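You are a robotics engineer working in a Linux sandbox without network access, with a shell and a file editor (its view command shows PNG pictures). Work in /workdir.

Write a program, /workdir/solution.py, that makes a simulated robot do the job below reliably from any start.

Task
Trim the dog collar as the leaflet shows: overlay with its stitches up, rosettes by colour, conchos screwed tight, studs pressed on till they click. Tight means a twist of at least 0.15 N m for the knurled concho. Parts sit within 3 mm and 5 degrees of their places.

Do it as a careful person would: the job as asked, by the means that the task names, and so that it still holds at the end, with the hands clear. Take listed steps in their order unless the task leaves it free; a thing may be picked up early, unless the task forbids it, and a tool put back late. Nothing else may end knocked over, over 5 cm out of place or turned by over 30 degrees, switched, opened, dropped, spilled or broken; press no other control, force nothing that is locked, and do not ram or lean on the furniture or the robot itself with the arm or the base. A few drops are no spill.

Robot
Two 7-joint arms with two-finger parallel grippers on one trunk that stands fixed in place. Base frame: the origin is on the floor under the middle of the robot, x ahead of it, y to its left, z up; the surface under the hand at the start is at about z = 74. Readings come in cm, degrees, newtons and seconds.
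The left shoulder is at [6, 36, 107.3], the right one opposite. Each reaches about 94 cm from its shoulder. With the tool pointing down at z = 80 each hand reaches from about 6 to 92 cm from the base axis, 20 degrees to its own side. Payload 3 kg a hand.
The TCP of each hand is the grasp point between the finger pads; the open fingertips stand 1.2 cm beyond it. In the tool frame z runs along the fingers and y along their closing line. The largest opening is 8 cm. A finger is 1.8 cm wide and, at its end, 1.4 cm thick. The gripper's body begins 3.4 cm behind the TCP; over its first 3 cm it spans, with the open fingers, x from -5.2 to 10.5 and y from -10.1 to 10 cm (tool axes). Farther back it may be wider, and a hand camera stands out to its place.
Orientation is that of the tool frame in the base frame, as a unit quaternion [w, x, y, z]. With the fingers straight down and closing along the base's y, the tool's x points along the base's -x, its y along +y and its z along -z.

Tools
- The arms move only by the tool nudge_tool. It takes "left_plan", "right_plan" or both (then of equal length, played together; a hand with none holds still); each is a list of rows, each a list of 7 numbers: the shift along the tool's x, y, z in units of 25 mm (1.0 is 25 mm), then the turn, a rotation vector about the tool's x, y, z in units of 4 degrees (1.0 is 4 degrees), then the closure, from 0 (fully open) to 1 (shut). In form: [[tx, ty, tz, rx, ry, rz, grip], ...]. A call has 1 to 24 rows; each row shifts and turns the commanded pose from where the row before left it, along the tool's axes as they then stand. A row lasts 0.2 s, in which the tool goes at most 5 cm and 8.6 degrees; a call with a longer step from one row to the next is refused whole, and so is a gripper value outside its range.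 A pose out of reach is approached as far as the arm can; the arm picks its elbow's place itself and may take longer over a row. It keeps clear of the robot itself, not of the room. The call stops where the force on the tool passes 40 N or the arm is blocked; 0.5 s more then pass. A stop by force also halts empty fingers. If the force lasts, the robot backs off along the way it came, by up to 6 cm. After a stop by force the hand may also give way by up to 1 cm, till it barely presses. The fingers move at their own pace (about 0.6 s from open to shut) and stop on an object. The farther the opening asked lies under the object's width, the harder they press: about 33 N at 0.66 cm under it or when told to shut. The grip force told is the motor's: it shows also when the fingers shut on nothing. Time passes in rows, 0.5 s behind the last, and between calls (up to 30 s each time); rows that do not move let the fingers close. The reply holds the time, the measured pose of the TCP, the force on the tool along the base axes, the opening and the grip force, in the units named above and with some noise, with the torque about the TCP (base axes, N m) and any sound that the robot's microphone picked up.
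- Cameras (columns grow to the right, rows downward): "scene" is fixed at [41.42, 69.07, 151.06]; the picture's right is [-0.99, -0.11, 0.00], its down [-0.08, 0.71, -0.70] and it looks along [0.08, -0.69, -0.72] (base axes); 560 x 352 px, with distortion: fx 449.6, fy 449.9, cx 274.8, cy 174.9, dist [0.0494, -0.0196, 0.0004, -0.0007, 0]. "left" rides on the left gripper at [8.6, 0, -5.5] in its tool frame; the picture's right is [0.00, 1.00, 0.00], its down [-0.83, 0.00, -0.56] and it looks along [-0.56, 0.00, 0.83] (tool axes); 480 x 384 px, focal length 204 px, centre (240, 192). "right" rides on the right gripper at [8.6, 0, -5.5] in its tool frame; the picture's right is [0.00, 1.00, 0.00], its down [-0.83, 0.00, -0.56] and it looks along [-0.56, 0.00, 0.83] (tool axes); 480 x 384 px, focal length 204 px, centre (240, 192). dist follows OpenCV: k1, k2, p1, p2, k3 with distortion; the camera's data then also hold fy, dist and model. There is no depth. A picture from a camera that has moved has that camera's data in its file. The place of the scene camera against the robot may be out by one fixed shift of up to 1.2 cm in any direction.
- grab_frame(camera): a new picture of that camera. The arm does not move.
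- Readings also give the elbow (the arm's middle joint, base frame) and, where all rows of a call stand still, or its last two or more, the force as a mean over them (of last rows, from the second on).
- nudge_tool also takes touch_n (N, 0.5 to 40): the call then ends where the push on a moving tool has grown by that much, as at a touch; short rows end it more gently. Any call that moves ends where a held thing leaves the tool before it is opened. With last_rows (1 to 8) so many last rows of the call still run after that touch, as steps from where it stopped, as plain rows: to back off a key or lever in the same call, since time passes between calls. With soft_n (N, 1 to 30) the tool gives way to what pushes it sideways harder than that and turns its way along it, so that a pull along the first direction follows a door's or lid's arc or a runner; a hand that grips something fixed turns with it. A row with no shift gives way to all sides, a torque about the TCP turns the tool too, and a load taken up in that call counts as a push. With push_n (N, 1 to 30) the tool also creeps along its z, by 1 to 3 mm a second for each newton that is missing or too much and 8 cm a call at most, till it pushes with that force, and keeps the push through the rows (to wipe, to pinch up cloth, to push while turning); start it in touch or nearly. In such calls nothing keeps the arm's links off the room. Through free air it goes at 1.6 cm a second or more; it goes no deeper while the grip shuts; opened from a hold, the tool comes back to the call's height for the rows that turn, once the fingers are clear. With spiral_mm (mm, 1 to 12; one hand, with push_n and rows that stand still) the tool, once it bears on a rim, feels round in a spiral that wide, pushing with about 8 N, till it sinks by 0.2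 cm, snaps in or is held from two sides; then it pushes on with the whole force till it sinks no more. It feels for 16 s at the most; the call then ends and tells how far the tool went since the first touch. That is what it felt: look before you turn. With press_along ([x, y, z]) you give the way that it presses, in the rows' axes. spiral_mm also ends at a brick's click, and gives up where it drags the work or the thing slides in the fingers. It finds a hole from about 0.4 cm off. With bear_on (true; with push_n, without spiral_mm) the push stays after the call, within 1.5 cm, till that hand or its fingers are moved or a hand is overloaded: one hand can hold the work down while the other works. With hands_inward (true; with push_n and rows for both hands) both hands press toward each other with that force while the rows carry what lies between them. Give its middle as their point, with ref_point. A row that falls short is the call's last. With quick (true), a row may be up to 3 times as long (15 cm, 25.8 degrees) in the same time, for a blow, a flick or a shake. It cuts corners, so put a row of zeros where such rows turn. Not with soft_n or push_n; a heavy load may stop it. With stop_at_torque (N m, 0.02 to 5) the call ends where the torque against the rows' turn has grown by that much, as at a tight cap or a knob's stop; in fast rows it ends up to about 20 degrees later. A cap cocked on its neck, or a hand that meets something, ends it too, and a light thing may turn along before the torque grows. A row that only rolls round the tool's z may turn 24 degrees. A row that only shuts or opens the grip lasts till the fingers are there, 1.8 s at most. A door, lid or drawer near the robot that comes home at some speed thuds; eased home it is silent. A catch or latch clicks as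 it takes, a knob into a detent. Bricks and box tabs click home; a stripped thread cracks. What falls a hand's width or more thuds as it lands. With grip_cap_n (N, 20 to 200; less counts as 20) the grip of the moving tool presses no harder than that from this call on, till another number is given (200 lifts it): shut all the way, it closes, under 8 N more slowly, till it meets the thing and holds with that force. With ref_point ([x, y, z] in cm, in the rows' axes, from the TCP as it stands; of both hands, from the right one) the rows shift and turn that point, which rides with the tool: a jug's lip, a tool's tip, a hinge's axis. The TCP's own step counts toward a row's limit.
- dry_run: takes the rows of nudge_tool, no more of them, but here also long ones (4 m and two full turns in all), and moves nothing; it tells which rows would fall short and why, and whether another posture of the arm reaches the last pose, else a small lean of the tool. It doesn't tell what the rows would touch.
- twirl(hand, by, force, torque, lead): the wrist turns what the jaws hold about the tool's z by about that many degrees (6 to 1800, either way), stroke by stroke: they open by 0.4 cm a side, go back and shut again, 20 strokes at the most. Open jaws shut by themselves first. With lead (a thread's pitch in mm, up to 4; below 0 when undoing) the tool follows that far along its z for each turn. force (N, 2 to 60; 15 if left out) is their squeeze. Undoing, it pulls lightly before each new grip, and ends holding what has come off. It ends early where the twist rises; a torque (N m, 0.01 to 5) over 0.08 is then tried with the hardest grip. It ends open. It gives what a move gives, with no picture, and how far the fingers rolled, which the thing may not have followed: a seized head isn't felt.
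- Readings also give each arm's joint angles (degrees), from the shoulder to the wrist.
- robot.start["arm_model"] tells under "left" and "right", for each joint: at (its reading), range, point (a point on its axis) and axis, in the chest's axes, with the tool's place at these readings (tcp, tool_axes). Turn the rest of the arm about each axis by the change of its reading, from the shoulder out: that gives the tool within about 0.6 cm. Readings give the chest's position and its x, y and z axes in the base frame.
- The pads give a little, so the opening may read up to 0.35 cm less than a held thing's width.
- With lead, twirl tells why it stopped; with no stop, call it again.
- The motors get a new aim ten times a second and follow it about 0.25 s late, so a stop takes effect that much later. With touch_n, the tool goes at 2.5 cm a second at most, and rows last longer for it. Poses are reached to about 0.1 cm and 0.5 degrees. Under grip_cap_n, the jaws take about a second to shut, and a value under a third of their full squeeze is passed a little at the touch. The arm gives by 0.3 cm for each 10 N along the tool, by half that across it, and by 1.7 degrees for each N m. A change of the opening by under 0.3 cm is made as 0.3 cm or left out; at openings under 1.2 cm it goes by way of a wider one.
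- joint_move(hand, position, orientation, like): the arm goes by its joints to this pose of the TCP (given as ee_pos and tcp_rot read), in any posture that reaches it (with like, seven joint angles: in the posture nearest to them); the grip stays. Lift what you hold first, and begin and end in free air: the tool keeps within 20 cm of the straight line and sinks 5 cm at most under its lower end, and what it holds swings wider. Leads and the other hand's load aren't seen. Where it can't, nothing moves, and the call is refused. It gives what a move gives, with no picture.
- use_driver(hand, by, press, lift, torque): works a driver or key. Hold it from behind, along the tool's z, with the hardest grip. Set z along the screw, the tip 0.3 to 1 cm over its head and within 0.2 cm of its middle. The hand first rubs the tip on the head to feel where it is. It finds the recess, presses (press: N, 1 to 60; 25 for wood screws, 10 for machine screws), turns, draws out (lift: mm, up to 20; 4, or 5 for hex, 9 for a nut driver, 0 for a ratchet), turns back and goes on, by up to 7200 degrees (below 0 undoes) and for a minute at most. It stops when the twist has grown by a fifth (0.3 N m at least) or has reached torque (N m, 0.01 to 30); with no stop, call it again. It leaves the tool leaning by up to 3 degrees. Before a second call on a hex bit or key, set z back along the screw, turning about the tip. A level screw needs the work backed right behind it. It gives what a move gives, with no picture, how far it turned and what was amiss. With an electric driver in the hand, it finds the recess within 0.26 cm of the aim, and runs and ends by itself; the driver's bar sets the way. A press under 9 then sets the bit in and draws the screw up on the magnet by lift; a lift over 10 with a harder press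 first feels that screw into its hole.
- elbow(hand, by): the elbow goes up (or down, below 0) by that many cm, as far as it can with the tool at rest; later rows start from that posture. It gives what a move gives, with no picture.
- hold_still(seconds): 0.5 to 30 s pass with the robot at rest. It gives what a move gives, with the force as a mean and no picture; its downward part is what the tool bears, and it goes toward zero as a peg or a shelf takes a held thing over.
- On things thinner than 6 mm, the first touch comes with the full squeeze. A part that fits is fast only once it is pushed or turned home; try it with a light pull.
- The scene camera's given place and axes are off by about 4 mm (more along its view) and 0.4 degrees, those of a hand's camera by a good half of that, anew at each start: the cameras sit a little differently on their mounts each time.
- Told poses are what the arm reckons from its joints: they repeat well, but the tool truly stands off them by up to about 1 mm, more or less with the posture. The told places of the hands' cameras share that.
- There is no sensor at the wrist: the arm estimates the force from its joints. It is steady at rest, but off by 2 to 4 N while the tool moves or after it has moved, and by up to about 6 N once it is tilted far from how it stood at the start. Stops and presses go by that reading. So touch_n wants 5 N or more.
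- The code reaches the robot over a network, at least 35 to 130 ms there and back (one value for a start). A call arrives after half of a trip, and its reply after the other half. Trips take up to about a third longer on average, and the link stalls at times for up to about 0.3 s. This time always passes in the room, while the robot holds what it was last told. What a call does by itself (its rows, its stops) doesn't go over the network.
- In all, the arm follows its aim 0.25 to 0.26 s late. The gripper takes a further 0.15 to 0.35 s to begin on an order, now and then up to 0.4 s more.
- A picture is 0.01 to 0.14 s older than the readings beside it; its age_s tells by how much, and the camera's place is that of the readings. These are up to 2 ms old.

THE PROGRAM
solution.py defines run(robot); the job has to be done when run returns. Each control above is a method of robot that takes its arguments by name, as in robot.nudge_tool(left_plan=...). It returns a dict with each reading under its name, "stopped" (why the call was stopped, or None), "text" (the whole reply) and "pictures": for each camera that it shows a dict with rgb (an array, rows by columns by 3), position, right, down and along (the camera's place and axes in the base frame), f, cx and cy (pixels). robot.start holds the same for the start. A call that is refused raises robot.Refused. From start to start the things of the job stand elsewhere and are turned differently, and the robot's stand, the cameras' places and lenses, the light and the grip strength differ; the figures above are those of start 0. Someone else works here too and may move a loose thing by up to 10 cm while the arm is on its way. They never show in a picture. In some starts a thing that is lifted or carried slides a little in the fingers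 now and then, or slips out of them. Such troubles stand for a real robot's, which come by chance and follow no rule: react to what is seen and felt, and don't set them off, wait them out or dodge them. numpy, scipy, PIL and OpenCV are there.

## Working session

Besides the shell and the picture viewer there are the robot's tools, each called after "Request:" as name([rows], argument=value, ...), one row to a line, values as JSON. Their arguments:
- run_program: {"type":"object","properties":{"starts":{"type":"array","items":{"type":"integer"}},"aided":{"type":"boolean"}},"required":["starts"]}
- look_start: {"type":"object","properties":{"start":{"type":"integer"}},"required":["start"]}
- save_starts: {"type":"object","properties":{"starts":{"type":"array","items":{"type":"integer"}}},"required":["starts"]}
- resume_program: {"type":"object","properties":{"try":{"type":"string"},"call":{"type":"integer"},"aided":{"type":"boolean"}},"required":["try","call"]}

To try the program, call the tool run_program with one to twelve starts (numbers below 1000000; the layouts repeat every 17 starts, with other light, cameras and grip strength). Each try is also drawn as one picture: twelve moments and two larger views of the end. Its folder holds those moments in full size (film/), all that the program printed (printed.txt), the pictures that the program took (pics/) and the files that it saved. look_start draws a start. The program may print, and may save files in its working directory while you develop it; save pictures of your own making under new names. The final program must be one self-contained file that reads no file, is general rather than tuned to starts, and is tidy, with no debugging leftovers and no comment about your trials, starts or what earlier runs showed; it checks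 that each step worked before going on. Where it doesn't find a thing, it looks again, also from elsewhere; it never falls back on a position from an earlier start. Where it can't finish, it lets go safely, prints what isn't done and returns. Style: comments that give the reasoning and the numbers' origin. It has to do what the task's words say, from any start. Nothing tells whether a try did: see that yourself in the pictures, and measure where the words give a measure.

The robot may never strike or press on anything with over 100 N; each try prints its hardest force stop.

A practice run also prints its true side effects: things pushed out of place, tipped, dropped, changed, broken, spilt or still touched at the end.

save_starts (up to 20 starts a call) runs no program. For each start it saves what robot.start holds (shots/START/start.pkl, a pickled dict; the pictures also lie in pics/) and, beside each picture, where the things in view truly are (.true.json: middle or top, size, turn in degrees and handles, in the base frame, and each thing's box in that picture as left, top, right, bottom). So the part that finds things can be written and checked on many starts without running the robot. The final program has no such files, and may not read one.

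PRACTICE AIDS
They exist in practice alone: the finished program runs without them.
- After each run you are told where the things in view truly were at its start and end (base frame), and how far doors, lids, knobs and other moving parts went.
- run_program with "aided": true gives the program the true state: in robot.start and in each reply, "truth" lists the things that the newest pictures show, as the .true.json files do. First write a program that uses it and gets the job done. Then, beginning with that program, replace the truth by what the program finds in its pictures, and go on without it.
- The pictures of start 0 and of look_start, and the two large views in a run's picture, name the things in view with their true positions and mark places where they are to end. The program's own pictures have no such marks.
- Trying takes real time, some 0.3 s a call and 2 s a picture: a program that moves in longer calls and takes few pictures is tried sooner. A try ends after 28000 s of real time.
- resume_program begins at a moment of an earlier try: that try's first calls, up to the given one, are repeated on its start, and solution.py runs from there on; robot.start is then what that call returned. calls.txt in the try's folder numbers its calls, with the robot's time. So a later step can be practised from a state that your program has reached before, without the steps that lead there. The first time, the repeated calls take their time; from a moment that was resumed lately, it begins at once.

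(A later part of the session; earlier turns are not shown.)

```bash
cd /workdir && cat src/10_head.py src/20_view.py src/30_shape.py
```

```text
"""Trim the dog collar: overlay, rosettes, conchos, studs, in the leaflet's order.

The holes leave under a millimetre of play on the posts, while the hand cameras are told up to
4 mm wrong. So each hand first calibrates its camera on the collar's stitches, and from then on
measures every part, and the post it goes on, from close by just before it acts.

Lengths are in cm, angles in degrees, forces in N. Poses are 4 x 4 matrices in the base frame.
The collar's own frame lies on its top face at the middle post, with y towards the buckle.
"""
from collections import Counter, namedtuple
from contextlib import suppress
from functools import cache
from itertools import islice, product

import cv2
import numpy as np
from scipy.optimize import least_squares
from scipy.spatial.transform import Rotation

# ---------------------------------------------------------------- the kit, measured from pictures
TABLE_Z = 74.0                  # from the task; each hand refines it by touching the board
BOARD_THICK = 1.4
BOARD_X, BOARD_Y = (-18.5, 15.5), (-36.0, 36.0)      # its edges in the collar's frame
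TABLE_X = -22.5                 # the table's near edge, likewise
COLLAR_THICK = 0.45
RAIL_X, RAIL_Y = (2.05, 3.05), (-24.6, 18.9)         # the two wooden rails of the jig
JIG = (-3.05, 3.05), (-30.0, 29.5)                   # with its end stops
LEAFLET_X = 18.0                # the leaflet's foot behind the board; it leans back from there
POST_PITCH = 3.2                # posts -5 to 5; the even ones are tall and threaded
TALL_POSTS, SHORT_POSTS = (-4, -2, 0, 2, 4), (5, 3, 1, -1, -3, -5)
TALL_POST, SHORT_POST = 1.35, 0.85                   # heights over the collar
OVERLAY_SIZE = (2.6, 35.0, 0.3)
OVERLAY_AREA = (-1.3, 1.3), (-17.5, 17.5)            # once it is laid

# Two dashed seams at x = +-offset, from y = first to last; a dash has its middle at y = phase.
Seams = namedtuple("Seams", "offset first last pitch phase")
COLLAR_SEAMS = Seams(1.627, -25.0, 19.5, 0.502, -0.175)
OVERLAY_SEAMS = Seams(1.02, -17.0, 17.0, 0.503, 0.03)

UP = np.array([0.0, 0.0, 1.0])


# ---------------------------------------------------------------- poses
def turn(rotvec):
    return Rotation.from_rotvec(np.radians(rotvec)).as_matrix()


def pose(place, axes=np.eye(3)):
    result = np.eye(4)
    result[:3, :3], result[:3, 3] = axes, place
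    return result


def moved(frame, change):
    """The frame shifted by change[:3] and turned by change[3:], both in its own axes."""
    return frame @ pose(change[:3], turn(change[3:]))


def apply(frame, points):
    return np.asarray(points, float) @ frame[:3, :3].T + frame[:3, 3]


def unit(vector):
    return vector / (np.linalg.norm(vector, axis=-1, keepdims=True) + 1e-9)


def heading(direction):
    return np.degrees(np.arctan2(direction[1], direction[0]))


def angle_between(a, b):
    return np.degrees(np.arccos(np.clip(unit(a) @ unit(b), -1, 1)))


def grid(*steps):
    """All combinations of the given values, one to a row."""
    return np.stack(np.meshgrid(*steps, indexing="ij"), -1).reshape(-1, len(steps)).astype(float)


def span(reach, step):
    count = round(reach / step)
    return np.arange(-count, count + 1) * step


# ---------------------------------------------------------------- pictures
class View:
    """A hand camera's picture, with the tool's pose and the correction of the camera's place."""

    def __init__(self, picture, tool, opening, correction):
        self.rgb = picture["rgb"].astype(np.float32)
        self.focal = picture["f"]
        self.middle = np.array([picture["cx"], picture["cy"]]) - 0.5      # told from the pixels' corner
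        axes = np.column_stack([picture[name] for name in ("right", "down", "along")])
        self.told = pose(picture["position"], axes)
        self.tool = tool
        self.correct(correction)
        self.clear = self._clear_of_hand(opening)
        self._fields = {}

    def correct(self, correction):
        self.camera = moved(self.told, correction)
        self.eye = self.camera[:3, 3]

    def depth(self, points):
        return np.maximum((np.asarray(points) - self.eye) @ self.camera[:3, 2], 0.1)

    def project(self, points):
        across = (np.asarray(points) - self.eye) @ self.camera[:3, :2]
        return self.middle + self.focal * across / self.depth(points)[..., None]

    def on_level(self, pixel, z):
        """Where the ray through a pixel meets the level z."""
        ray = self.camera[:3, :3] @ np.append((pixel - self.middle) / self.focal, 1)
        return self.eye + ray * (z - self.eye[2]) / ray[2]

    @staticmethod
    def read(image, pixels):
        """Values between the pixels; zero outside the picture."""
        flat = np.reshape(pixels, (-1, 2)).astype(np.float32)
        width = 1024                                  # cv2.remap takes only maps of a limited side
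        padded = np.pad(flat, ((0, -len(flat) % width), (0, 0))).reshape(-1, width, 2)
        values = cv2.remap(image, padded, None, cv2.INTER_LINEAR).reshape(-1, *image.shape[2:])
        return values[:len(flat)].reshape(np.shape(pixels)[:-1] + image.shape[2:])

    def sample(self, image, points):
        return self.read(image, self.project(points))

    def shows(self, points):
        return self.sample(self.clear, points) > 0.99

    def _clear_of_hand(self, opening):
        """1 where the picture shows the room, 0 on the fingers and the gripper's body."""
        clear = np.ones(self.rgb.shape[:2], np.float32)
        clear[364:] = 0
        # Sections through a finger: tool z, half width, inner and outer face beyond the opening.
        sections = [(1.25, 0.95, 0, 1.5), (-1.0, 1.0, 0, 1.7), (-3.4, 1.3, 0.5, 3.2)]
        for side, (a, b) in product((-1, 1), zip(sections, sections[1:])):
            corners = [(x, side * (opening / 2 + y), z) for z, half, *faces in (a, b)
                       for x in (-half, half) for y in faces]
            hull = cv2.convexHull(self.project(apply(self.tool, corners)).round().astype(np.int32))
            cv2.fillConvexPoly(clear, hull, 0)
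        return cv2.erode(clear, np.ones((3, 3)))

    def edge_field(self, blur):
        """Each pixel's edge direction as (cos, sin) of twice its angle, so that it has no sign.

        Dividing by the contrast nearby makes faint and glaring edges count alike. Shiny parts
        need that: they are brighter than their ground in one place and darker in the next.
        """
        if not self._fields:
            image = cv2.GaussianBlur(np.log(self.rgb + 25), (0, 0), 0.8)
            dy, dx = np.gradient(image, axis=(0, 1))
            field = np.dstack([(dx * dx - dy * dy).sum(-1), 2 * (dx * dy).sum(-1)])
            energy = (dx * dx + dy * dy).sum(-1)
            grain = 4 * np.median(energy)
            self._fields[0] = field * (self.clear / (cv2.GaussianBlur(energy, (0, 0), 2.5) + grain))[..., None]
        if blur not in self._fields:
            self._fields[blur] = cv2.GaussianBlur(self._fields[0], (0, 0), blur)
        return self._fields[blur]


def warmth(rgb):
    """Red against blue: high for wood, brass and the overlay, near zero for board and collar."""
    return (rgb[..., 0] - rgb[..., 2]) / (rgb.sum(-1) + 60)


# ---------------------------------------------------------------- round parts
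def axes_about(axis):
    first = unit(np.cross(axis, UP if abs(axis[2]) < 0.9 else (1, 0, 0)))
    return np.array([first, np.cross(axis, first), axis])


class Shape:
    """A turned part as a mesh whose edges are matched to the edges in pictures.

    The profile runs as (radius, height, sharp) from the middle of the underside to the middle of
    the top. A mesh edge shows where it is sharp and faces the camera, or is part of the outline.
    """

    def __init__(self, profile, fluted=(), sides=24):
        self.radius = max(r for r, _, _ in profile)
        self.height = max(h for _, h, _ in profile)
        wall = [h for r, h, _ in profile if r == self.radius]
        self.waist = np.mean(wall) - self.height / 2          # the middle of the wall, where it is gripped
        self.corners = np.array([(r, h - self.height / 2) for r, h, _ in profile])
        angles = np.arange(sides) * 2 * np.pi / sides
        half = np.pi / sides

        def ring(r, h, offset=0.0):
            return np.column_stack([r * np.cos(angles + offset), r * np.sin(angles + offset), np.full(sides, h)])

        steps = np.diff([p[:2] for p in profile], axis=0)
        normals = unit(np.column_stack([steps[:, 1], -steps[:, 0]]))
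        edges = []            # rows of: middle, extent, the two faces' normals, weight if no outline
        for i, (r, h, sharp) in enumerate(profile[1:-1]):
            edges.append((ring(r, h), ring(2 * half * r, 0, np.pi / 2), ring(*normals[i]), ring(*normals[i + 1]),
                          sharp))
        for i, (step, normal) in enumerate(zip(steps, normals)):
            count = int(np.ceil(np.hypot(*step) / 0.3)) if step[1] else 0
            for k in range(count):
                r, h = profile[i][:2] + step * (k + 0.5) / count
                edges.append((ring(r, h), ring(*step / count), ring(*normal, -half), ring(*normal, half),
                              FLUTE_WEIGHT * (i in fluted)))
        self.middles, self.extents, self.faces_a, self.faces_b = (np.vstack([e[k] for e in edges]) for k in range(4))
        self.middles[:, 2] -= self.height / 2
        self.weights = np.repeat([e[4] for e in edges], sides)

    def underside(self, axis):
        """How far the lowest point lies below the centre."""
        return (self.corners @ (np.hypot(axis[0], axis[1]), -axis[2])).max()

    def clearance(self, centre, axis, ground):
        """The least height of the part over the ground; below zero where it would cut into it."""
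        points = centre + self.middles @ axes_about(axis)
        return (points[:, 2] - ground(points)).min()

    def edges(self, view, centre, axis):
        """The edges that show: their pixels, their lengths, and their directions as in edge_field."""
        axes = axes_about(axis)
        to_eye = axes @ (view.eye - centre) - self.middles
        front_a, front_b = (self.faces_a * to_eye).sum(1) > 0, (self.faces_b * to_eye).sum(1) > 0
        weights = np.where(front_a != front_b, 1.0, self.weights * front_a)
        shown = weights > 0
        points = centre + self.middles[shown] @ axes
        pixels = view.project(points)
        extents = view.project(points + 0.01 * self.extents[shown] @ axes) - pixels
        normal = np.arctan2(extents[:, 0], -extents[:, 1])
        lengths = 100 * np.hypot(*extents.T) * weights[shown] * view.depth(centre) / view.focal
        return pixels, lengths, np.column_stack([np.cos(2 * normal), np.sin(2 * normal)])

    def match(self, view, centre, axis, shifts, blur):
        """For each shift of the part, the length of its edges that the picture bears out."""
        pixels, lengths, ways = self.edges(view, centre, axis)
        # Small shifts only move and scale the part's picture.
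        scales = view.depth(centre) / view.depth(centre + shifts)
        shifted = view.project(centre + shifts)[:, None] + scales[:, None, None] * (pixels - view.project(centre))
        field = view.read(view.edge_field(blur), shifted)
        return field.reshape(len(shifts), -1) @ (lengths[:, None] * ways).ravel(), lengths.sum()


FLUTE_WEIGHT = 0.25             # only some flutes catch the light
CONCHO = Shape([(0, 0, 0), (0.27, 0, 1), (1.16, 0, 1), (1.16, 0.9, 1), (0.32, 1.3, 1), (0, 1.3, 0)], fluted=(2, 3))
STUD = Shape([(0, 0, 0), (0.24, 0, 1), (0.655, 0, 1), (0.655, 0.72, 1), (0.35, 1.04, 0), (0.12, 1.2, 0), (0, 1.2, 0)])
ROSETTE = Shape([(0, 0, 0), (0.28, 0, 1), (1.74, 0, 1), (1.74, 0.4, 0.6), (0.28, 0.4, 1), (0, 0.4, 0)])
PETALS = 12

Found = namedtuple("Found", "centre axis score")


def directions(tilts, step):
    return [turn(h * UP) @ turn((0, tilt, 0)) @ UP for tilt in tilts
            for h in (np.arange(0, 360, step) if tilt % 180 else [0])]


CIRCLE = np.array(directions([90], 30))


def best_shift(shape, views, centre, axis, shifts, blur):
    """The best of the shifts. Each cm of edge that the part should show costs a little."""
    matches = [shape.match(view, centre, axis, shifts, blur) for view in views]
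    scores = sum(found - 0.3 * length for found, length in matches) / len(views)
    return Found(centre + shifts[scores.argmax()], axis, scores.max())


def refine(shape, views, part, turning=True):
    """Narrow a rough match down to about 0.2 mm and 2 degrees."""
    for step, blur, lean in ((0.08, 1.5, 10), (0.05, 1.0, 6), (0.03, 0.7, 4), (0.015, 0.7, 2)):
        shifts = grid(*[span(2 * step, step)] * 3)
        part = best_shift(shape, views, part.centre, part.axis, shifts, blur)
        for _ in range(3 * turning):
            side = unit(np.cross(part.axis, (0.3, 0.5, 0.4)))
            leaned = [turn(lean * turn(h * part.axis) @ side) @ part.axis for h in range(0, 360, 60)]
            other = max((best_shift(shape, views, part.centre, a, shifts, blur) for a in leaned), key=lambda f: f.score)
            if other.score <= part.score:
                break
            part = other
    return part


def best_of(parts):
    return max(parts, key=lambda part: part.score)


def hole_darkness(shape, view, part):
    """How much darker the middle of the part's underside is than the ring about it, as a log."""
    light = np.log(cv2.GaussianBlur(view.rgb.mean(-1), (0, 0), 0.7) + 10)
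    middle, plane = part.centre - shape.height / 2 * part.axis, axes_about(part.axis)
    inside = view.sample(light, middle + grid(span(0.16, 0.04), span(0.16, 0.04), [0]) @ plane)
    return np.percentile(view.sample(light, middle + 0.5 * CIRCLE @ plane), 25) - np.percentile(inside, 20)


def off_square(view, centre, yaw):
    """By how much the flat rosette near this centre is turned from having a petal's tip at this yaw.

    On a circle between notches and tips, the leather's colour comes once a petal. The phase is good to 2 degrees.
    """
    centre = best_shift(ROSETTE, [view], centre, UP, grid(span(0.2, 0.03), span(0.2, 0.03), [0]), 0.7).centre
    top, ways = centre + ROSETTE.height / 2 * UP, np.array(directions([90], 2.5))
    rim, leather = (np.log(view.sample(view.rgb, top + radius * ways) + 10) for radius in (1.7, 1.3))
    unlike = np.minimum(np.linalg.norm(rim - leather, axis=1), 0.5)                   # capped against glare
    phases = (ways @ turn(yaw * UP) @ (1, 1j, 0)) ** PETALS
    return np.angle((unlike.mean() - unlike) * view.shows(top + 1.7 * ways) @ phases, deg=True) / PETALS


def locate(shape, views, guess, ground, reach=1.5):
    """The part near the guess, however it lies. The first view looks down on it."""
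    flat, near = grid(span(reach, 0.12), span(reach, 0.12), [0]), grid(*[span(0.2, 0.1)] * 3)
    rough = []
    for axis in directions((0, 25, 50, 70, 90, 125, 153, 180), 20):
        centre = best_shift(shape, views[:1], guess, axis, flat, 2.0).centre
        ray = (centre - views[0].eye) / (centre - views[0].eye)[2]
        shifts = (span(2.4, 0.12)[:, None, None] * ray + grid(span(0.12, 0.12), span(0.12, 0.12), [0])).reshape(-1, 3)
        above = centre[2] + shifts[:, 2] - shape.underside(axis) > ground(centre + shifts) - 0.2
        rough.append(best_shift(shape, views, centre, axis, shifts[above], 2.0))
    # Blurred edges tell the place well, but it takes sharper ones to tell how a stubby part lies.
    place = best_of(rough).centre
    rough = [best_of(best_shift(shape, views, at, f.axis, near, 1.0) for at in (f.centre, place)) for f in rough]
    on_side = best_of(f for f in rough if abs(f.axis[2]) < 0.01)
    level = [refine(shape, views, f, turning=False) for f in (rough[0], rough[-1])]
    tilted = [refine(shape, views, f) for f in sorted(rough, key=lambda f: -f.score)[:5] + [on_side]]
    # The wall's edges fit as well with the part end for end, so that is always tried too.
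    for options in (level, tilted):
        best = best_of(options)
        other = Found(best.centre + 2 * shape.waist * best.axis, -best.axis, 0)
        options.append(refine(shape, views, other, turning=options is tilted))

    def credit(part):
        # A slight tilt can always fit some noise. But a part that leans on nothing stands level or lies on
        # its side, so any other tilt must do clearly better.
        rise = abs(part.axis[2])
        doubt = 0 if rise == 1 else 0.05 if rise < 0.12 and shape is not ROSETTE else 0.15
        # And a part rests on the ground: it doesn't cut into it, and floats only on a peg or another part.
        gap = shape.clearance(part.centre, part.axis, ground)
        doubt += 0.5 * np.clip(abs(gap) - 0.15, 0, 0.3) + max(-gap - 0.3, 0)
        # A metal part's blind hole tells its ends apart: it gives 0.3 to 1.8, the other end under 0.15.
        facing = [view for view in views if angle_between(part.centre - view.eye, part.axis) < 63]
        if facing and shape is not ROSETTE:
            doubt += np.clip(0.5 - 2 * np.mean([hole_darkness(shape, view, part) for view in facing]), -0.15, 0.5)
        return part.score - doubt * abs(part.score)

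    return max(level + tilted, key=credit)


def likeness(shape, view, part, share=0.5):
    """How well a view bears out the part's edges, in the worse share of the sectors that show.

    A straight edge or a corner of the board fits a part well too, but only on one or two sides.
    """
    pixels, lengths, ways = shape.edges(view, part.centre, part.axis)
    lengths = lengths * (view.read(view.clear, pixels) > 0.99)
    found = lengths * (view.read(view.edge_field(0.7), pixels) * ways).sum(1)
    sectors = (heading((pixels - view.project(part.centre)).T) // 45).astype(int) % 8
    found, lengths = (np.bincount(sectors, values, 8) for values in (found, lengths))
    shown = lengths > 0.3 * shape.radius
    return np.sort(found[shown] / lengths[shown])[:int(share * shown.sum())].mean() if shown.sum() > 2 else 0.0
```

```bash
cd /workdir && cat src/40_collar.py src/42_overlay.py src/45_survey.py src/47_leaflet.py
```

```text
# ---------------------------------------------------------------- the collar and the overlay
def find_jig(view):
    """The collar's rough frame, from the two pale rails that flank it; None if they don't show."""
    cell, top = 0.25, TABLE_Z + BOARD_THICK + COLLAR_THICK
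    xs, ys = np.arange(25, 95, cell), np.arange(-50, 50, cell)
    points = grid(xs, ys, [top]).reshape(len(xs), len(ys), 3)
    plan = np.clip(view.sample(warmth(view.rgb) * view.clear, points), -0.1, 0.2)
    offsets = grid(span(20, cell), span(32, cell), [0]).reshape(161, -1, 3)
    best = (0.05, None)                               # the rails give 0.12 and more
    for yaw in span(25, 1):
        local = offsets @ turn(yaw * UP)
        x, y = abs(local[..., 0]), local[..., 1]
        rails = (x > RAIL_X[0]) & (x < RAIL_X[1]) & (y > RAIL_Y[0]) & (y < RAIL_Y[1])
        around = (x < RAIL_X[1] + 1.5) & (y > RAIL_Y[0] - 3) & (y < RAIL_Y[1] + 3) & ~rails
        score = cv2.filter2D(plan, -1, rails / rails.sum() - around / around.sum(), borderType=cv2.BORDER_CONSTANT)
        if score.max() > best[0]:
            best = (score.max(), pose(points.reshape(-1, 3)[score.argmax()], turn(yaw * UP)))
    return best[1]


def post_marks(view, collar):
    """Tall posts near the camera: their middles in the collar's frame, and their pixels."""
    middles, pixels = [], []
    shifts = grid(span(0.9, 0.05), span(1.4, 0.05), [0])
    warm = cv2.GaussianBlur(warmth(view.rgb), (0, 0), 1.0)
    for post in TALL_POSTS:
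        line = grid([0], [post * POST_PITCH], np.linspace(0, TALL_POST, 7))
        points = apply(collar, line + shifts[:, None])
        if view.depth(points[len(points) // 2, 3]) > 18 or view.shows(points).mean() < 0.9:
            continue
        brass = view.sample(warm, points).mean(1)
        # Rails are warm too, but unlike a post they stay so along the collar.
        along = 0.7 * collar[:3, 1]
        brass -= np.maximum(view.sample(warm, points + along).mean(1), view.sample(warm, points - along).mean(1))
        if brass.max() > 0.04:
            middles.append(line[3])
            pixels.append(view.project(points[brass > 0.6 * brass.max(), 3].mean(0)))
    return np.reshape(middles, (-1, 3)), np.reshape(pixels, (-1, 2))


def stitch_marks(view, strap, seams, reach=0.3):
    """Points on a strap's seams in its own frame, and the pixels where the picture has them.

    Only a seam varies with the stitches' pitch. So across the strap it lies where that wave is
    strongest, and the wave's phase tells its place along the strap, to within one stitch.
    """
    middles = grid([-seams.offset, seams.offset], np.arange(seams.first + 0.7, seams.last - 0.7, 0.8), [0])
    scale = view.project(apply(strap, middles + (0, seams.pitch, 0))) - view.project(apply(strap, middles))
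    middles = middles[(np.hypot(*scale.T) > 5) & view.shows(apply(strap, middles))]
    across, along = span(reach, 0.025), span(1.5 * seams.pitch, seams.pitch / 12)
    points = apply(strap, middles[:, None] + grid(across, along, [0])).reshape(-1, len(across), len(along), 3)
    window = np.hanning(len(along)) / np.hanning(len(along)).sum()
    patch = view.sample(view.rgb[..., 1:].mean(-1), points)
    patch -= (patch @ window)[..., None]
    wave = patch @ (window * np.exp(-2j * np.pi * along / seams.pitch))
    power = abs(wave) ** 2
    weight = np.maximum(power - 0.4 * power.max(1, keepdims=True), 0) + 1e-9
    weight /= weight.sum(1, keepdims=True)
    purity = 2 * (weight * power).sum(1) / ((weight * (patch ** 2 @ window)).sum(1) + 4)
    phase = (weight * wave).sum(1) * np.exp(-2j * np.pi * (middles[:, 1] - seams.phase) / seams.pitch)
    offsets = np.column_stack([weight @ across, -np.angle(phase) / (2 * np.pi) * seams.pitch, np.zeros(len(middles))])
    good = (purity > 0.65) & (weight[:, [0, -1]].sum(1) < 0.02) & view.shows(points).all((1, 2))
    return middles[good], view.project(apply(strap, middles + offsets))[good]


def fit(misses, leeway, noise):
    """Parameters that make the misses (in pixels) small, each held near zero by its leeway.

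    Returns them with the share of marks that fit. Marks that are far off count less and less.
    """
    leeway = np.array(leeway, float)

    def residuals(scaled, weights):
        return np.append(weights[:, None] * misses(scaled * leeway) / noise, scaled)

    scaled, weights = np.zeros(len(leeway)), np.ones(len(misses(0 * leeway)))
    for softness in (8, 4, 2, 2, 2):
        scaled = least_squares(residuals, scaled, args=(weights,), method="lm").x
        distances = np.linalg.norm(misses(scaled * leeway), axis=1) / noise
        weights = 1 / np.sqrt(1 + (distances / softness) ** 2)
    return scaled * leeway, np.mean(distances < 3) if len(distances) else 0.0


def calibrate(views, collar):
    """The camera's correction and the collar's frame that make all views agree; None if none do.

    The collar's height is taken as known. The posts come first, since the stitches repeat every
    5 mm and so can only refine a place that is right to 2 mm.
    """
    correction = np.zeros(6)
    for by_posts in (True, True, False, False):
        marks = [post_marks(v, collar) if by_posts else stitch_marks(v, collar, COLLAR_SEAMS) for v in views]

        def misses(change):
            frame = moved(collar, change[:6])
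            rows = []
            for view, (points, pixels), stray in zip(views, marks, change[12:].reshape(-1, 3)):
                view.correct(change[6:12])
                rows.append(view.project(apply(frame, points) + stray) - pixels)
            return np.vstack(rows)

        # Leeway of the collar, of the camera, and of each view for the arm's own small errors.
        leeway = [1, 1, 0.001, 0.2, 0.2, 2] + [0.3] * 6 + [0.02] * 3 * len(views)
        change, share = fit(misses, leeway, 1.0 if by_posts else 0.4)
        count = len(misses(change))
        collar, correction = moved(collar, change[:6]), change[6:12]
    return (correction, collar) if share > 0.7 and count > 8 * len(views) else None


def collar_follows(before, after, collar, centre):
    """Whether the collar round a held part kept its place in the pictures of a moving hand, and not in the room."""
    points = apply(collar, grid(span(1.9, 0.1), span(22, 0.05), [0]))
    beside = np.linalg.norm(np.cross(unit(points - before.eye), centre - before.eye), axis=1) > 2.2     # the part
    points = points[beside & (np.linalg.norm(points - centre, axis=1) < 7) & before.shows(points) & after.shows(points)]
    seen = before.sample(before.rgb, points)
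    with_hand, with_room = (((view.sample(after.rgb, points) - seen) ** 2).sum() for view in (before, after))
    return with_hand < with_room


def finger_middle(view):
    """Where the shut fingers meet, along the tool's y: their black pads lie evenly about it."""
    ys = span(1.5, 0.01)
    points = apply(view.tool, grid([0.6], ys, np.linspace(0, 0.9, 10))).reshape(len(ys), -1, 3)
    slope = np.gradient(np.log(view.sample(view.rgb, points).mean((1, 2)) + 10))
    widths = np.arange(70, 100)                       # each pad shows about 0.85 cm wide
    middles = np.arange(-30, 31) + len(ys) // 2
    even = [np.maximum(-slope[i - widths], 0) @ np.maximum(slope[i + widths], 0) for i in middles]
    return ys[middles[np.argmax(even)]]


def track_seams(view, strap, seams):
    """A strap's frame from its stitches, if the given one is right to about 2 mm; else None."""
    # The collar lies flat in its jig, where it can shift by a mm. The overlay may hang askew.
    leeway = [0.2, 0.2, 0.05, 0.1, 0.1, 0.4] if seams is COLLAR_SEAMS else [0.2, 0.2, 0.1, 0.4, 0.1, 0.4]
    for _ in range(2):
        points, pixels = stitch_marks(view, strap, seams)
        change, share = fit(lambda c: view.project(apply(moved(strap, c), points)) - pixels, leeway, 0.4)
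        strap = moved(strap, change)
    return strap if len(points) >= 5 and share > 0.6 else None


def logs_of(rgb, white):
    """Red and blue against green, and lightness, as logs and against the grey board."""
    logs = np.log((rgb + 8) / (white + 8))
    return np.stack([logs[..., 0] - logs[..., 1], logs[..., 2] - logs[..., 1], logs.mean(-1)], -1)


def is_orange(logs):
    """The overlay gives about 0.55 and -0.55; wood and brass are less red, red leather is bluer."""
    return (logs[..., 0] > 0.38) & (logs[..., 1] < -0.25)


def find_overlay(view, bench):
    """The overlay's rough frame, on its top face; None unless its whole length shows."""
    cell = 0.1
    xs, ys = np.arange(BOARD_X[0] - 4, BOARD_X[1] + 1.5, cell), np.arange(*BOARD_Y, cell)
    points = apply(bench.collar, grid(xs, ys, [0.6])).reshape(len(xs), len(ys), 3)
    orange = is_orange(logs_of(view.sample(view.rgb, points), bench.white(view))) & view.shows(points)
    orange = cv2.morphologyEx(orange.astype(np.uint8), cv2.MORPH_CLOSE, np.ones((5, 45)))     # a rosette may lie on it
    count, labels = cv2.connectedComponents(cv2.morphologyEx(orange, cv2.MORPH_OPEN, np.ones((11, 11))))
    if count < 2:
        return None
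    strap = points[labels == 1 + np.bincount(labels.ravel())[1:].argmax()]
    middle = strap.mean(0)
    along = np.linalg.eigh(np.cov(strap.T))[1][:, -1]
    along *= np.sign(along @ bench.collar[:3, 1])
    ends = np.percentile((strap - middle) @ along, (0.3, 99.7))
    if abs(ends[1] - ends[0] - OVERLAY_SIZE[1]) > 2.5:
        return None
    return pose(middle + ends.mean() * along, turn((heading(along) - 90) * UP))


def hole_marks(view, strap, reach):
    """The overlay's holes in its own frame, and the pixels where the picture has them."""
    holes, pixels = [], []
    shifts = grid(span(reach, 0.04), span(reach, 0.04), [0])
    circle = np.array(directions([90], 45))
    red = np.log(view.rgb[..., 0] + 25)
    for hole in grid([0], np.arange(-5, 6) * POST_PITCH, [0]):
        places = hole + shifts
        if view.depth(apply(strap, hole)) > 20 or view.shows(apply(strap, places)).mean() < 0.6:
            continue
        inside, around = (view.sample(red, apply(strap, places[:, None] + r * circle)) for r in (0.13, 0.45))
        # Capped, so that the hole's wall counts as much as the darker ground seen through it.
        darker = np.minimum(np.percentile(around, 25, axis=1)[:, None] - inside, 0.35).mean(1)
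        darker *= view.shows(apply(strap, places))
        near = np.linalg.norm(places - places[darker.argmax()], axis=1) < 0.3
        weight = np.maximum(darker - 0.5 * darker.max(), 0) * near
        if darker.max() > 0.12:
            holes.append(hole)
            pixels.append(view.project(apply(strap, weight @ places / weight.sum())))
    return np.reshape(holes, (-1, 3)), np.reshape(pixels, (-1, 2))


def track_overlay(view, strap):
    """The overlay's frame, if the given one is right to about a cm and its stitches are up; else None.

    The holes find it. They read half a mm too near the camera, so the stitches have the last word.
    """
    for reach in (1.2, 0.5, 0.3):
        holes, pixels = hole_marks(view, strap, reach)
        change, share = fit(lambda c: view.project(apply(moved(strap, c), holes)) - pixels, [1, 1, 0.5, 2, 0.1, 4], 0.6)
        strap = moved(strap, change)
    return track_seams(view, strap, OVERLAY_SEAMS) if share * len(holes) >= 4 else None


def end_step(view, strap):
    """By how much the redness drops at the overlay's far end. Only this tells a frame that's off by whole holes."""
    way = np.sign((strap[:3, 3] - view.eye) @ strap[:3, 1])
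    patch = grid(span(0.6, 0.3), way * OVERLAY_SIZE[1] / 2 + span(0.6, 0.3), [0])
    patches = (patch + (0, way * beyond, 0) for beyond in (-1.6, 1.6))
    leather, ground = (np.median(logs_of(view.sample(view.rgb, apply(strap, p)), 0)[:, 0]) for p in patches)
    return leather - ground


# ---------------------------------------------------------------- finding the loose parts
# Each kind's colour is a range of log(red / green), log(blue / green) and log lightness, all
# against the grey board: what the parts showed under different cameras, widened.
Kind = namedtuple("Kind", "shape low high")
KINDS = {
    "teal rosette": Kind(ROSETTE, (-2.0, -0.12, -1.2), (-0.5, 0.25, 0.4)),
    "red rosette": Kind(ROSETTE, (0.55, -0.25, -1.3), (1.6, 0.2, 0.2)),
    "cream rosette": Kind(ROSETTE, (-0.05, -0.28, -0.1), (0.19, -0.02, 1.3)),
    "concho": Kind(CONCHO, (-0.13, -0.15, -0.7), (0.14, 0.1, 1.2)),
    "stud": Kind(STUD, (0.0, -1.2, -1.3), (0.45, -0.17, 0.25)),
}
Loose = namedtuple("Loose", "kind centre likeness")


class Bench:
    """The board and the table under it, placed by the collar's frame."""

    def __init__(self, collar):
        self.collar = collar
        self.top = collar[2, 3] - COLLAR_THICK

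    def at(self, x, y, height=0.0):
        """The point so far from the middle post and so high over the board."""
        return np.append(apply(self.collar, (x, y, 0))[:2], self.top + height)

    def local(self, points):
        return (np.asarray(points) - self.collar[:3, 3]) @ self.collar[:3, :3]

    def within(self, points, xs, ys, margin=0.0):
        x, y, _ = np.moveaxis(self.local(points), -1, 0)
        return (x > xs[0] - margin) & (x < xs[1] + margin) & (y > ys[0] - margin) & (y < ys[1] + margin)

    def on_jig(self, point):
        return self.within(point, *JIG, 0.5)

    def ground(self, points, margin=-0.3):
        """The height of table, board, jig or overlay under the points, each widened by the margin."""
        steps = ((BOARD_X, BOARD_Y, BOARD_THICK), (*JIG, COLLAR_THICK), (*OVERLAY_AREA, OVERLAY_SIZE[2]))
        return self.top - BOARD_THICK + sum(step * self.within(points, xs, ys, margin) for xs, ys, step in steps)

    def hides(self, view, centre):
        """Whether the board stands between the camera and the foot of a part on the table."""
        foot = np.append(centre[:2], self.ground(centre, 0))
        return foot[2] < self.top and self.within(view.on_level(view.project(foot), self.top), BOARD_X, BOARD_Y)

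    def white(self, view, near=None):
        """The grey board's colour in this view: it tells the camera's colour cast and exposure.

        Glare and the arm's shadow change it from place to place, so it can be taken near a point.
        """
        points = apply(self.collar, grid(np.r_[-17:-4, 4:11], np.arange(-34, 35), [-COLLAR_THICK]))
        points = points[view.shows(points)]
        if near is not None:
            points = points[np.argsort(np.linalg.norm(points - near, axis=1))[:100]]
        return np.median(view.sample(view.rgb, points), axis=0) if len(points) > 10 else np.median(view.rgb, (0, 1))


def blobs(view, bench, radius):
    """Places where edges run all ways within the radius; the straight edges of the board don't."""
    cell = 0.1
    xs, ys = np.arange(BOARD_X[0] - 6, BOARD_X[1] + 4, cell), np.arange(BOARD_Y[0] - 5, BOARD_Y[1] + 5, cell)
    points = apply(bench.collar, grid(xs, ys, [0.3])).reshape(len(xs), len(ys), 3)
    plan = cv2.GaussianBlur(view.sample(np.log(view.rgb + 25), points), (0, 0), 1.0)
    rays = unit(points - view.eye)
    usable = cv2.erode((view.shows(points) & (rays[..., 2] < -0.55)).astype(np.float32), np.ones((7, 7)))
    dx, dy = np.gradient(plan, axis=(0, 1))
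    soften = usable / np.sqrt((dx * dx + dy * dy).sum(-1) + 0.03 ** 2)
    blur = 0.7 * radius / cell
    xx, xy, yy = (cv2.GaussianBlur(p.sum(-1) * soften, (0, 0), blur) for p in (dx * dx, dx * dy, dy * dy))
    weaker = xx + yy - np.hypot(xx - yy, 2 * xy)
    peaks = (weaker == cv2.dilate(weaker, np.ones((15, 15)))) & (weaker * usable > 0.03)     # parts give 0.05 and more
    return points[peaks]


def has_colour(view, bench, name, centres):
    """For each of these neighbouring centres, whether the view has this kind's colour about it."""
    kind = KINDS[name]
    rings = centres[:, None] + 0.6 * kind.shape.radius * CIRCLE
    colours = logs_of(view.sample(view.rgb, rings), bench.white(view, centres.mean(0)))
    # Leather is evenly coloured; metal only on the whole, between its highlights.
    low, high = np.percentile(colours, (10, 90) if kind.shape is ROSETTE else (50, 50), axis=1)
    return np.all((low > kind.low) & (high < kind.high), axis=-1)


def metal_on_jig(view, bench, kind):
    """On the jig a part's wall mirrors its ground and its edges are faint, so there it is found by its colour."""
    points = apply(bench.collar, grid(span(3.6, 0.1), span(21, 0.1), [0.9])).reshape(73, -1, 3)
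    red, blue, light = np.moveaxis(logs_of(view.sample(view.rgb, points), bench.white(view)), -1, 0)
    yellow = -(red + blue) * (red > 0)                                # brass gives about 0.5, wood 0.2, the overlay 0
    grey = 1.0 * ((abs(red) < 0.15) & (abs(blue) < 0.15) & (light > -0.6))            # the collar is far darker
    tint = (yellow if kind == "stud" else grey) * view.shows(points)
    tint -= cv2.blur(tint, (41, 1)).clip(0)                           # rails and board stay the same along the collar
    share = cv2.GaussianBlur((tint > 0.2).astype(np.float32), (0, 0), 5.3 * KINDS[kind].shape.radius)
    # Studs give 0.4 and more, posts 0.3. Corners of grey board give up to 0.6, and more at the jig's edges.
    enough = share > 0.35 if kind == "stud" else (share > 0.6) & bench.within(points, (-2.9, 2.9), (-16.5, 16.5))
    peaks = (share == cv2.dilate(share, np.ones((11, 11)))) & enough
    return [Loose(kind, centre, value) for centre, value in zip(points[peaks], share[peaks])]


def spot(view, bench):
    """The parts that a view from above shows, to within about half a cm."""
    seen = []
    near, nearer = grid(span(1.6, 0.16), span(1.6, 0.16), [0]), grid(span(0.12, 0.04), span(0.12, 0.04), [0])
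    for shape in (ROSETTE, CONCHO, STUD):
        axes = directions([0, 30] if shape is ROSETTE else [0, 50, 90, 180], 45)
        for blob in blobs(view, bench, shape.radius):
            blob = view.on_level(view.project(blob), bench.ground(blob) + 0.7)
            for name in (name for name in KINDS if KINDS[name].shape is shape):
                shifts = near[has_colour(view, bench, name, blob + near)]
                if len(shifts) > 5:
                    rough = [best_shift(shape, [view], blob, axis, shifts, 1.0) for axis in axes]
                    rough.sort(key=lambda part: -part.score)
                    parts = [best_shift(shape, [view], part.centre, part.axis, nearer, 0.7) for part in rough[:4]]
                    judged = [Loose(name, part.centre, likeness(shape, view, part)) for part in parts]
                    seen.append(max(judged, key=lambda part: part.likeness))
    return seen


def read_leaflet(view, bench):
    """The rosettes' colours from the buckle on, or None.

    The leaflet draws the collar as it lies on the board: five even-spaced discs on an orange
    strap. Any two coloured discs suggest such a row; the row that the picture bears out wins.
    """
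    logs = logs_of(cv2.GaussianBlur(view.rgb, (0, 0), 0.6), bench.white(view))
    red, blue, light = np.moveaxis(logs, -1, 0)
    masks = {"teal rosette": (red < -0.35) & (blue > -0.1),
             "red rosette": (red > 0.4) & (blue > -0.2),
             "cream rosette": (abs(red) < 0.2) & (abs(blue) < 0.3) & (light > 0)}
    masks = {name: mask * view.clear for name, mask in masks.items()}
    orange = cv2.GaussianBlur(((red > 0.2) & (blue < -0.25)) * view.clear, (0, 0), 1.0)
    discs = []
    for name in ("teal rosette", "red rosette"):
        joined = cv2.morphologyEx(masks[name].astype(np.uint8), cv2.MORPH_CLOSE, np.ones((5, 5)))
        _, _, stats, middles = cv2.connectedComponentsWithStats(joined)
        discs += [m for m, area in zip(middles[1:], stats[1:, cv2.CC_STAT_AREA])
                  if 25 < area < 900 and not bench.within(view.on_level(m, bench.top), BOARD_X, BOARD_Y)]
    disc = np.array(directions([30, 90], 30))[:, :2]
    buckle_way = np.subtract(*view.project([bench.at(0, 1), bench.at(0, 0)]))
    best = (0.55, None)
    for a, b, first, steps in product(discs, discs, range(4), range(1, 5)):
        step = (b - a) / steps
        if first + steps > 4 or not 12 < np.hypot(*step) < 70 or unit(step) @ unit(buckle_way) > -0.8:
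            continue
        places = a + (np.arange(5) - first)[:, None] * step
        spots = places[:, None] + 0.22 * np.hypot(*step) * disc
        shares = np.array([view.read(mask, spots).mean(1) for mask in masks.values()])
        between = view.read(orange, np.vstack([places[0] - step / 2, places + step / 2]))
        # Later steps draw grey conchos on the discs, which would pass for cream: two must be coloured through.
        solid = np.sort(shares[:2].max(0))[-2]
        filled = shares.max(0)
        score = min(filled.mean(), filled.min() + 0.3, between.mean() + 0.1, between.min() + 0.45, solid - 0.1)
        if score > best[0]:
            best = (score, tuple(list(masks)[i] for i in shares.argmax(0)))
    return best[1]
```

```bash
cd /workdir && cat src/50_arm.py src/60_grasp.py
```

```text
# ---------------------------------------------------------------- the arms
class Trouble(Exception):
    """Something went amiss that a new look and a new attempt may put right."""


class Short(Trouble):
    """The arm didn't get all the way."""


class Stuck(Exception):
    """The job can't go on."""


FINGERTIP = 1.2                 # beyond the TCP
FOLDED, REACH = 31.0, 79.5      # from the shoulder, seen from above, with the fingers down
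EASY = (42.0, 70.0)             # the stretch that leaves the wrist room to lean
# By the arm's model, the wrist's joints lie so far behind and beside the TCP, and at most so far from the shoulder.
WRIST_BEHIND, WRIST_BESIDE, ARM_LENGTH = 20.7, 8.8, 71.9
TRAVEL = 5.6                    # TCP over the board: the fingertips clear mounted conchos by 1.7 cm

# A part as the fingers hold it: its centre and axis in the tool frame, and the pose it was taken in.
Held = namedtuple("Held", "kind centre axis origin")


def aim(place, yaw, pitch=0.0):
    """A tool pose with the fingers down. At yaw 0 the camera is on the robot's side; pitch lifts it."""
    return pose(place, turn(yaw * UP) @ np.diag([-1.0, 1.0, -1.0]) @ turn((0, pitch, 0)))


def raised(tool, by):
    return pose(tool[:3, 3] + by * UP, tool[:3, :3])


class Arm:
    def __init__(self, robot, name):
        self.robot, self.name = robot, name
        self.side = 1 if name == "left" else -1
        self.shoulder = np.array([6.0, 36.0 * self.side, 107.3])
        self.reply = robot.start
        self.posture = self.reading("joint angles")
        self.cramped = False                # it has fallen short since it last had that posture
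        self.clicked = False
        self.closure = 0.0
        self.held = None                    # what the fingers carry, and their opening on it
        self.held_width = 0.0
        self.correction = np.zeros(6)       # of the camera's place
        self.middle = 0.0                   # of the fingers, from the told TCP along the tool's y
        self.bench = None                   # as this arm reckons it; the two differ by a mm or two

    def reading(self, name):
        return self.reply[f"{self.name}_{name}"]

    @property
    def tool(self):
        w, x, y, z = self.reading("tcp_rot")
        return pose(self.reading("ee_pos"), Rotation.from_quat([x, y, z, w]).as_matrix()) @ pose((0, self.middle, 0))

    def yaw_of(self, tool):
        """The tool's yaw, counted within the wrist's range: that is wide on the arm's own side."""
        return self.side * ((self.side * (heading(tool[:3, 1]) - 90) + 250) % 360 - 250)

    def usual_yaw(self, strap=None):
        """The yaw at which the fingers close across the collar, with the camera on the arm's own side."""
        return heading((self.bench.collar if strap is None else strap)[:3, 0]) - 90 * self.side

    def stretch(self, point):
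        return np.linalg.norm((point - self.shoulder)[:2])

    def strain(self, points):
        """By how much the worst of the points is too near or too far for an easy reach."""
        return max(0, *(max((EASY[0] - s) / 2, s - EASY[1]) for s in map(self.stretch, points)))

    def suits(self, tool):
        """Whether the pose is in reach and leaves the wrist clear of its stop, where it would flip over.

        By the arm's model, joint 6 stands at the stretch less 32 with the fingers down on the table,
        loses 1.7 degrees for each that the hand leans towards the shoulder, and ends at -33.
        A leaning hand needs some reach to spare, to rise and come upright again.
        """
        place, fingers = tool[:3, 3], tool[:3, 2]
        lean = np.degrees(np.arcsin(fingers[:2] @ unit((place - self.shoulder)[:2])))
        out = place - self.shoulder
        length = np.hypot(out @ fingers - WRIST_BEHIND, np.linalg.norm(np.cross(out, fingers)) - WRIST_BESIDE)
        return (self.stretch(place) > FOLDED and self.stretch(place) - 32 - 1.7 * lean > -15
                and length < ARM_LENGTH + 0.3 - 5 * np.hypot(*fingers[:2]))

    def rows(self, start, end, step, swing=8):
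        """Rows from one pose to another, each at most so many cm and degrees long."""
        start, end = (frame @ pose((0, -self.middle, 0)) for frame in (start, end))
        shift = end[:3, 3] - start[:3, 3]
        rotvec = Rotation.from_matrix(start[:3, :3].T @ end[:3, :3]).as_rotvec(degrees=True)
        count = int(max(np.linalg.norm(shift) / step, np.linalg.norm(rotvec) / swing)) + 1
        return [[*map(float, shift @ start[:3, :3] @ turn(rotvec * k / count) / count / 2.5),
                 *map(float, rotvec / count / 4), self.closure] for k in range(count)]

    def play(self, rows, **options):
        """Run the rows; True if a touch or force stopped them."""
        for first in range(0, len(rows), 24):
            self.reply = self.robot.nudge_tool(**{f"{self.name}_plan": rows[first:first + 24]}, **options)
            self.clicked |= "snap" in (self.reply.get("heard") or "")
            self.check_hold()
            if self.reply["stopped"]:
                return True
        return False

    def check_hold(self):
        if self.held and self.reading("grip_width") < self.held_width - 0.5:
            kind, self.held = self.held.kind, None
            raise Trouble(f"the {kind} slipped out of the fingers")

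    def still(self, count=1):
        return [[0, 0, 0, 0, 0, 0, self.closure]] * count

    def move(self, target, step=4.5):
        """Rows start from the measured pose, so that each move also takes out the last one's error."""
        if self.play(self.rows(self.tool, target, step)):
            raise Trouble(f"the {self.name} arm was stopped: {self.reply['stopped']}")
        if np.linalg.norm((self.tool - target)[:3, 3]) > 2.5 or angle_between(self.tool[:3, 2], target[:3, 2]) > 8:
            self.cramped = True
            raise Short(f"the {self.name} arm fell short")

    def feel(self, target, force=7, step=0.1):
        """Move slowly till a touch; the force reading is off by up to 4 N, so 7 N is the least to trust."""
        return self.play(self.rows(self.tool, target, step), touch_n=force)

    def route(self, target):
        """Poses that lead up, across and down, so that the hand passes over everything on the board."""
        start = self.tool
        height = (self.bench.top if self.bench else TABLE_Z + BOARD_THICK) + TRAVEL
        if max(angle_between(frame[:3, 2], -UP) for frame in (start, target)) > 10:
            height += 2.5                             # a leaning hand's body hangs lower than its fingers
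        first, last = (raised(frame, max(height - frame[2, 3], 0)) for frame in (start, target))
        yaws = self.yaw_of(start), self.yaw_of(target)
        poses = [first] if first[2, 3] > start[2, 3] + 0.5 else []
        if abs(yaws[1] - yaws[0]) > 140:              # the short way round may be past the wrist's stop
            poses.append(aim((first + last)[:3, 3] / 2, np.mean(yaws)))
        return poses + ([last, target] if last[2, 3] > target[2, 3] + 0.1 else [target])

    def can_reach(self, target):
        if not self.suits(target):
            return False
        poses = [self.tool] + self.route(target)
        rows = [row for start, end in zip(poses, poses[1:]) for row in self.rows(start, end, 30, 45)]
        return f"{self.name} hand would fall short" not in self.robot.dry_run(**{f"{self.name}_plan": rows})

    def travel(self, target):
        for stop in self.route(target):
            self.move(stop, 2.5 if self.held else 4.5)          # a part that slips out shouldn't be flung far

    def close_in(self, target, height):
        """Come down to this height over the target.

        Friction swallows moves under a mm, so sideways errors are taken out along with the steps down.
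        """
        for extra in (1.0, 0.5, 0.0):
            if self.feel(raised(target, height + extra), step=0.4 if extra else 0.25):
                return

    def open(self, width):
        self.held = None
        self.closure = max(1 - width / 8, 0.0)
        self.play(self.still())

    def let_go(self):
        self.open(max(self.reading("grip_width") + 0.6, 2))

    def shut(self):
        self.closure = 1.0
        self.play(self.still(2))

    def grasp(self, kind, width, centre, axis):
        """Shut on a part that is this wide between the fingers."""
        self.shut()
        self.held_width = self.reading("grip_width")
        if not -0.45 < self.held_width - width < 0.2:           # the pads give by up to 0.35
            raise Trouble(f"the fingers didn't get the {kind} by its sides")
        # Closing centres the part between the fingers and squares it to them.
        centre, axis = apply(np.linalg.inv(self.tool), centre), axis @ self.tool[:3, :3]
        square = (0, 1, 0) if abs(axis[1]) > 0.7 else (1, 0, 1)
        self.held = Held(kind, centre * (1, 0, 1), unit(axis * square), self.tool)

    def lift(self):
        """Gently up, till clear of posts and pegs."""
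        self.move(raised(self.tool, 1.5), step=0.8)

    def look(self):
        # A picture is up to 0.14 s older than its pose, so the arm has to be quite at rest.
        self.play(self.still())
        picture = self.robot.grab_frame(camera=self.name)["pictures"][self.name]
        return View(picture, self.tool, self.reading("grip_width"), self.correction)

    def look_from(self, place, yaw, pitch=0.0):
        """A view past the open fingers from this place of the TCP, or from the nearest one within reach."""
        outward = unit((place - self.shoulder) * (1, 1, 0))
        excess = self.stretch(place) - np.clip(self.stretch(place), FOLDED, REACH)
        with suppress(Short):                         # a view from elsewhere is still a true one
            self.travel(aim(place - excess * outward, yaw, pitch))
        self.closure = 0.0
        return self.look()

    def straighten(self):
        """Return to the starting posture if the elbow has wandered off or the wrist has turned over."""
        if self.cramped or abs(self.reading("joint angles")[4]) > 100:
            place = [45, 20 * self.side, TABLE_Z + 30]                    # well clear of the board and the leaflet
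            with suppress(Short):
                self.move(raised(self.tool, TABLE_Z + 24 - self.tool[2, 3]))
                self.travel(aim(place, 0))
            with suppress(self.robot.Refused):
                self.reply = self.robot.joint_move(hand=self.name, position=place, orientation=[0, 0, 1, 0],
                                                   like=self.posture)
            self.cramped = False

    def rise(self):
        """To where the hands wait for work: some 25 over the board."""
        self.travel(aim(self.bench.at(-4, 0, 25), 0) if self.bench else raised(self.tool, 4))

    def park(self):
        """Out of the other arm's way: 18 beyond the board's end, and as far from the wall behind the table's."""
        y = self.bench.collar[1, 3] + (BOARD_Y[1] + 18) * self.side if self.bench else 46 * self.side
        with suppress(Short):
            self.travel(raised(self.tool, 4))
        self.travel(aim((40, y, TABLE_Z + 26), 0))


# ---------------------------------------------------------------- planning a grip
Obstacle = namedtuple("Obstacle", "place radius top")
Grip = namedtuple("Grip", "tool opening width")
LEAN_UP, LEAN_DOWN = 52, 28     # pitch at which the gripper's body, or its camera, nearly meets the board
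LEVEL = 12                      # a part that tilts less lies flat
STROKE = 3.0                    # how far a part is moved out of a nook: from the overlay to beyond a rail


@cache
def hand_points(opening):
    """The hand's lower outline in the tool frame: fingers, body and camera."""
    across = opening / 2 + np.linspace(0, 1.4, 4)
    return np.vstack([grid(span(0.9, 0.45), np.r_[across, -across], [FINGERTIP, 0.4, -0.5]),
                      grid([-5.1], span(10, 1), [-4.3]), grid(span(2.5, 1.25), span(10, 1), [-3.4]),
                      grid([7, 8.8, 10.5], span(2.4, 1.2), [-4.3])])


def skyline(points, bench, obstacles, margin):
    """The height of what lies under the points, with everything widened by the margin."""
    heights = bench.ground(points, margin)
    behind = bench.local(points)[:, 0] + margin - LEAFLET_X
    heights[behind > 0] = bench.top + 1.2 * behind[behind > 0]
    for place, radius, top in obstacles:
        near = np.hypot(*(points - place)[:, :2].T) < radius + margin
        heights[near] = np.maximum(heights[near], top)
    return heights


def headroom(points, bench, obstacles, margin):
    return (points[:, 2] - skyline(points, bench, obstacles, margin)).min()


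def signed_tilt(axis, yaw):
    """The part's tilt towards the camera's side of a hand at this yaw."""
    return np.degrees(np.arctan2(axis @ aim((0, 0, 0), yaw)[:3, 0], axis[2]))


def turn_to_rest(tilt, most):
    """How far to turn a part so that it comes to rest as near upright as it can.

    From 42 degrees the parts drop onto their base (they would topple at 52), and within 14 degrees
    of lying on their side they stay there (a concho falls back on its face at 17).
    """
    for rest, slack in ((0, 42), (90, 14)):
        if tilt - most <= rest + slack:
            return min(tilt - rest, most)
    return 0.0


def approaches(arm, shape, axis):
    """Ways to grip a part that lies so, as (cost, yaw, pitch, width). The cost is in degrees of tilt left."""
    usual, tilt = arm.usual_yaw(), angle_between(axis, UP)
    if tilt <= LEVEL:                                 # a rosette should keep its petals square to the collar
        askew = 0.5 if shape is ROSETTE else 0.05
        return [(askew * abs(off), usual + off, 0, 2 * shape.radius) for off in span(150, 15)]
    inverted = tilt >= 180 - LEVEL
    # The fingers close across the axis; a few degrees off, they turn the part as they shut.
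    yaws = ([(usual + off, 0) for off in span(150, 15)] if inverted else
            [(heading(axis) + half + off, 0.7 * abs(off)) for half in span(360, 180) for off in span(14, 7)])
    options = []
    for (yaw, cost), pitch in product(yaws, range(-LEAN_DOWN, LEAN_UP + 1, 4)):
        lean = 180 if inverted else signed_tilt(axis, yaw)
        most = LEAN_UP - pitch if lean > 0 else LEAN_DOWN + pitch
        done = turn_to_rest(abs(lean), most - 3)      # with a little to spare for the measured poses
        cost += abs(lean) - done + 0.3 * max(done - most + 25, 0) + 0.3 * abs(pitch) + 0.05 * abs(yaw - usual)
        options.append((cost, yaw, pitch, 2 * shape.radius))
    if abs(tilt - 90) < LEVEL:                        # hemmed in at its sides, it is taken by its ends
        options += [(200, heading(axis) + quarter, 0, shape.height) for quarter in (-270, -90, 90, 270)]
    return options


def grips(arm, shape, part, obstacles):
    """Grips that keep the hand clear of everything, the best first."""
    options = [o for o in approaches(arm, shape, part.axis) if -190 < o[1] * arm.side < 65]       # the wrist's range
    # Depth is from the TCP to the wall's middle. A part that stands flat needs the fingertips to end
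    # over its base; a tilted one is held the safer the nearer it is to the pads' middle.
    depths = [0.3, 0.5, 0.7] * int(angle_between(part.axis, UP) > LEVEL) + [0.85, 0.92, 1.0, 1.07, 1.14]
    # Tight spots call for less play, smaller margins, and a grip off the fingers' middle.
    fits = [(toll + 40 * abs(aside) + 25 * depth, play, margin, gap, pose((aside, 0, -depth)))
            for toll, play, margin, gap in ((0, 1.0, 0.6, 0.13), (6, 0.8, 0.3, 0.13), (20, 0.6, 0.12, 0.06))
            for aside in (0, 0.25, -0.25, 0.45, -0.45) for depth in depths]
    waist, done = part.centre + shape.waist * part.axis, set()
    for option, (_, play, margin, gap, offset) in sorted(product(options, fits), key=lambda c: c[0][0] + c[1][0]):
        _, yaw, pitch, width = option
        if option not in done:
            tool = aim(waist, yaw, pitch) @ offset
            if not arm.suits(tool):
                done.add(option)
            elif headroom(apply(tool, hand_points(width + play)), arm.bench, obstacles, margin) > gap:
                done.add(option)
                yield Grip(tool, width + play, width)


def strokes(arm, shape, part, obstacles):
    """Poses of the shut fingertips, each with a shift that takes the part towards open board.

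    They push it from behind where they find room there, and else draw it along by its top.
    """
    bench, path = arm.bench, np.linspace(0, STROKE, 7)[:, None, None]
    top = np.append((part.centre + shape.waist * part.axis)[:2], part.centre[2] + shape.underside(-part.axis))

    def roughness(way):                               # of the part's path; the near half is the more open one
        points = (part.centre + path * way + shape.radius * CIRCLE).reshape(-1, 3)
        return abs(skyline(points, bench, obstacles, 0.1) - bench.top).mean() + 0.03 * way @ bench.collar[:3, 0]

    def room(tool, way):
        return headroom((apply(tool, hand_points(0)) + path * way).reshape(-1, 3), bench, obstacles, 0.1)

    ways, behind = sorted(CIRCLE, key=roughness)[:5], np.hypot(shape.radius, shape.height / 2) + 0.1
    for way, (quarter, half) in product(ways, ((0, 0.9), (180, 0.9), (90, 1.4), (270, 1.4))):   # half the fingertips
        tool = aim(top - (behind + half) * way, heading(way) + quarter)
        tool = raised(tool, 0.1 - room(tool, way))
        if tool[2, 3] - FINGERTIP < top[2] - shape.height / 3 and abs(arm.yaw_of(tool) - arm.usual_yaw()) < 100:
            yield tool, pose(STROKE * way)
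    # In a nook the fingertips may have to stand off the part's middle. Behind it is best, as a rolling part lags.
    offsets = grid(span(0.55, 0.55), span(1.0, 0.5), [-FINGERTIP])
    for way in ways:
        tools = [aim(top, arm.usual_yaw() + swing) @ pose(offset)
                 for swing in (0, 45, -45, 90, -90) for offset in offsets]
        for tool in sorted(tools, key=lambda tool: np.linalg.norm((tool[:3, 3] - top + 0.6 * way)[:2])):
            if room(tool, way) > 0.05:
                yield raised(tool, -0.6), pose(STROKE * way)
```

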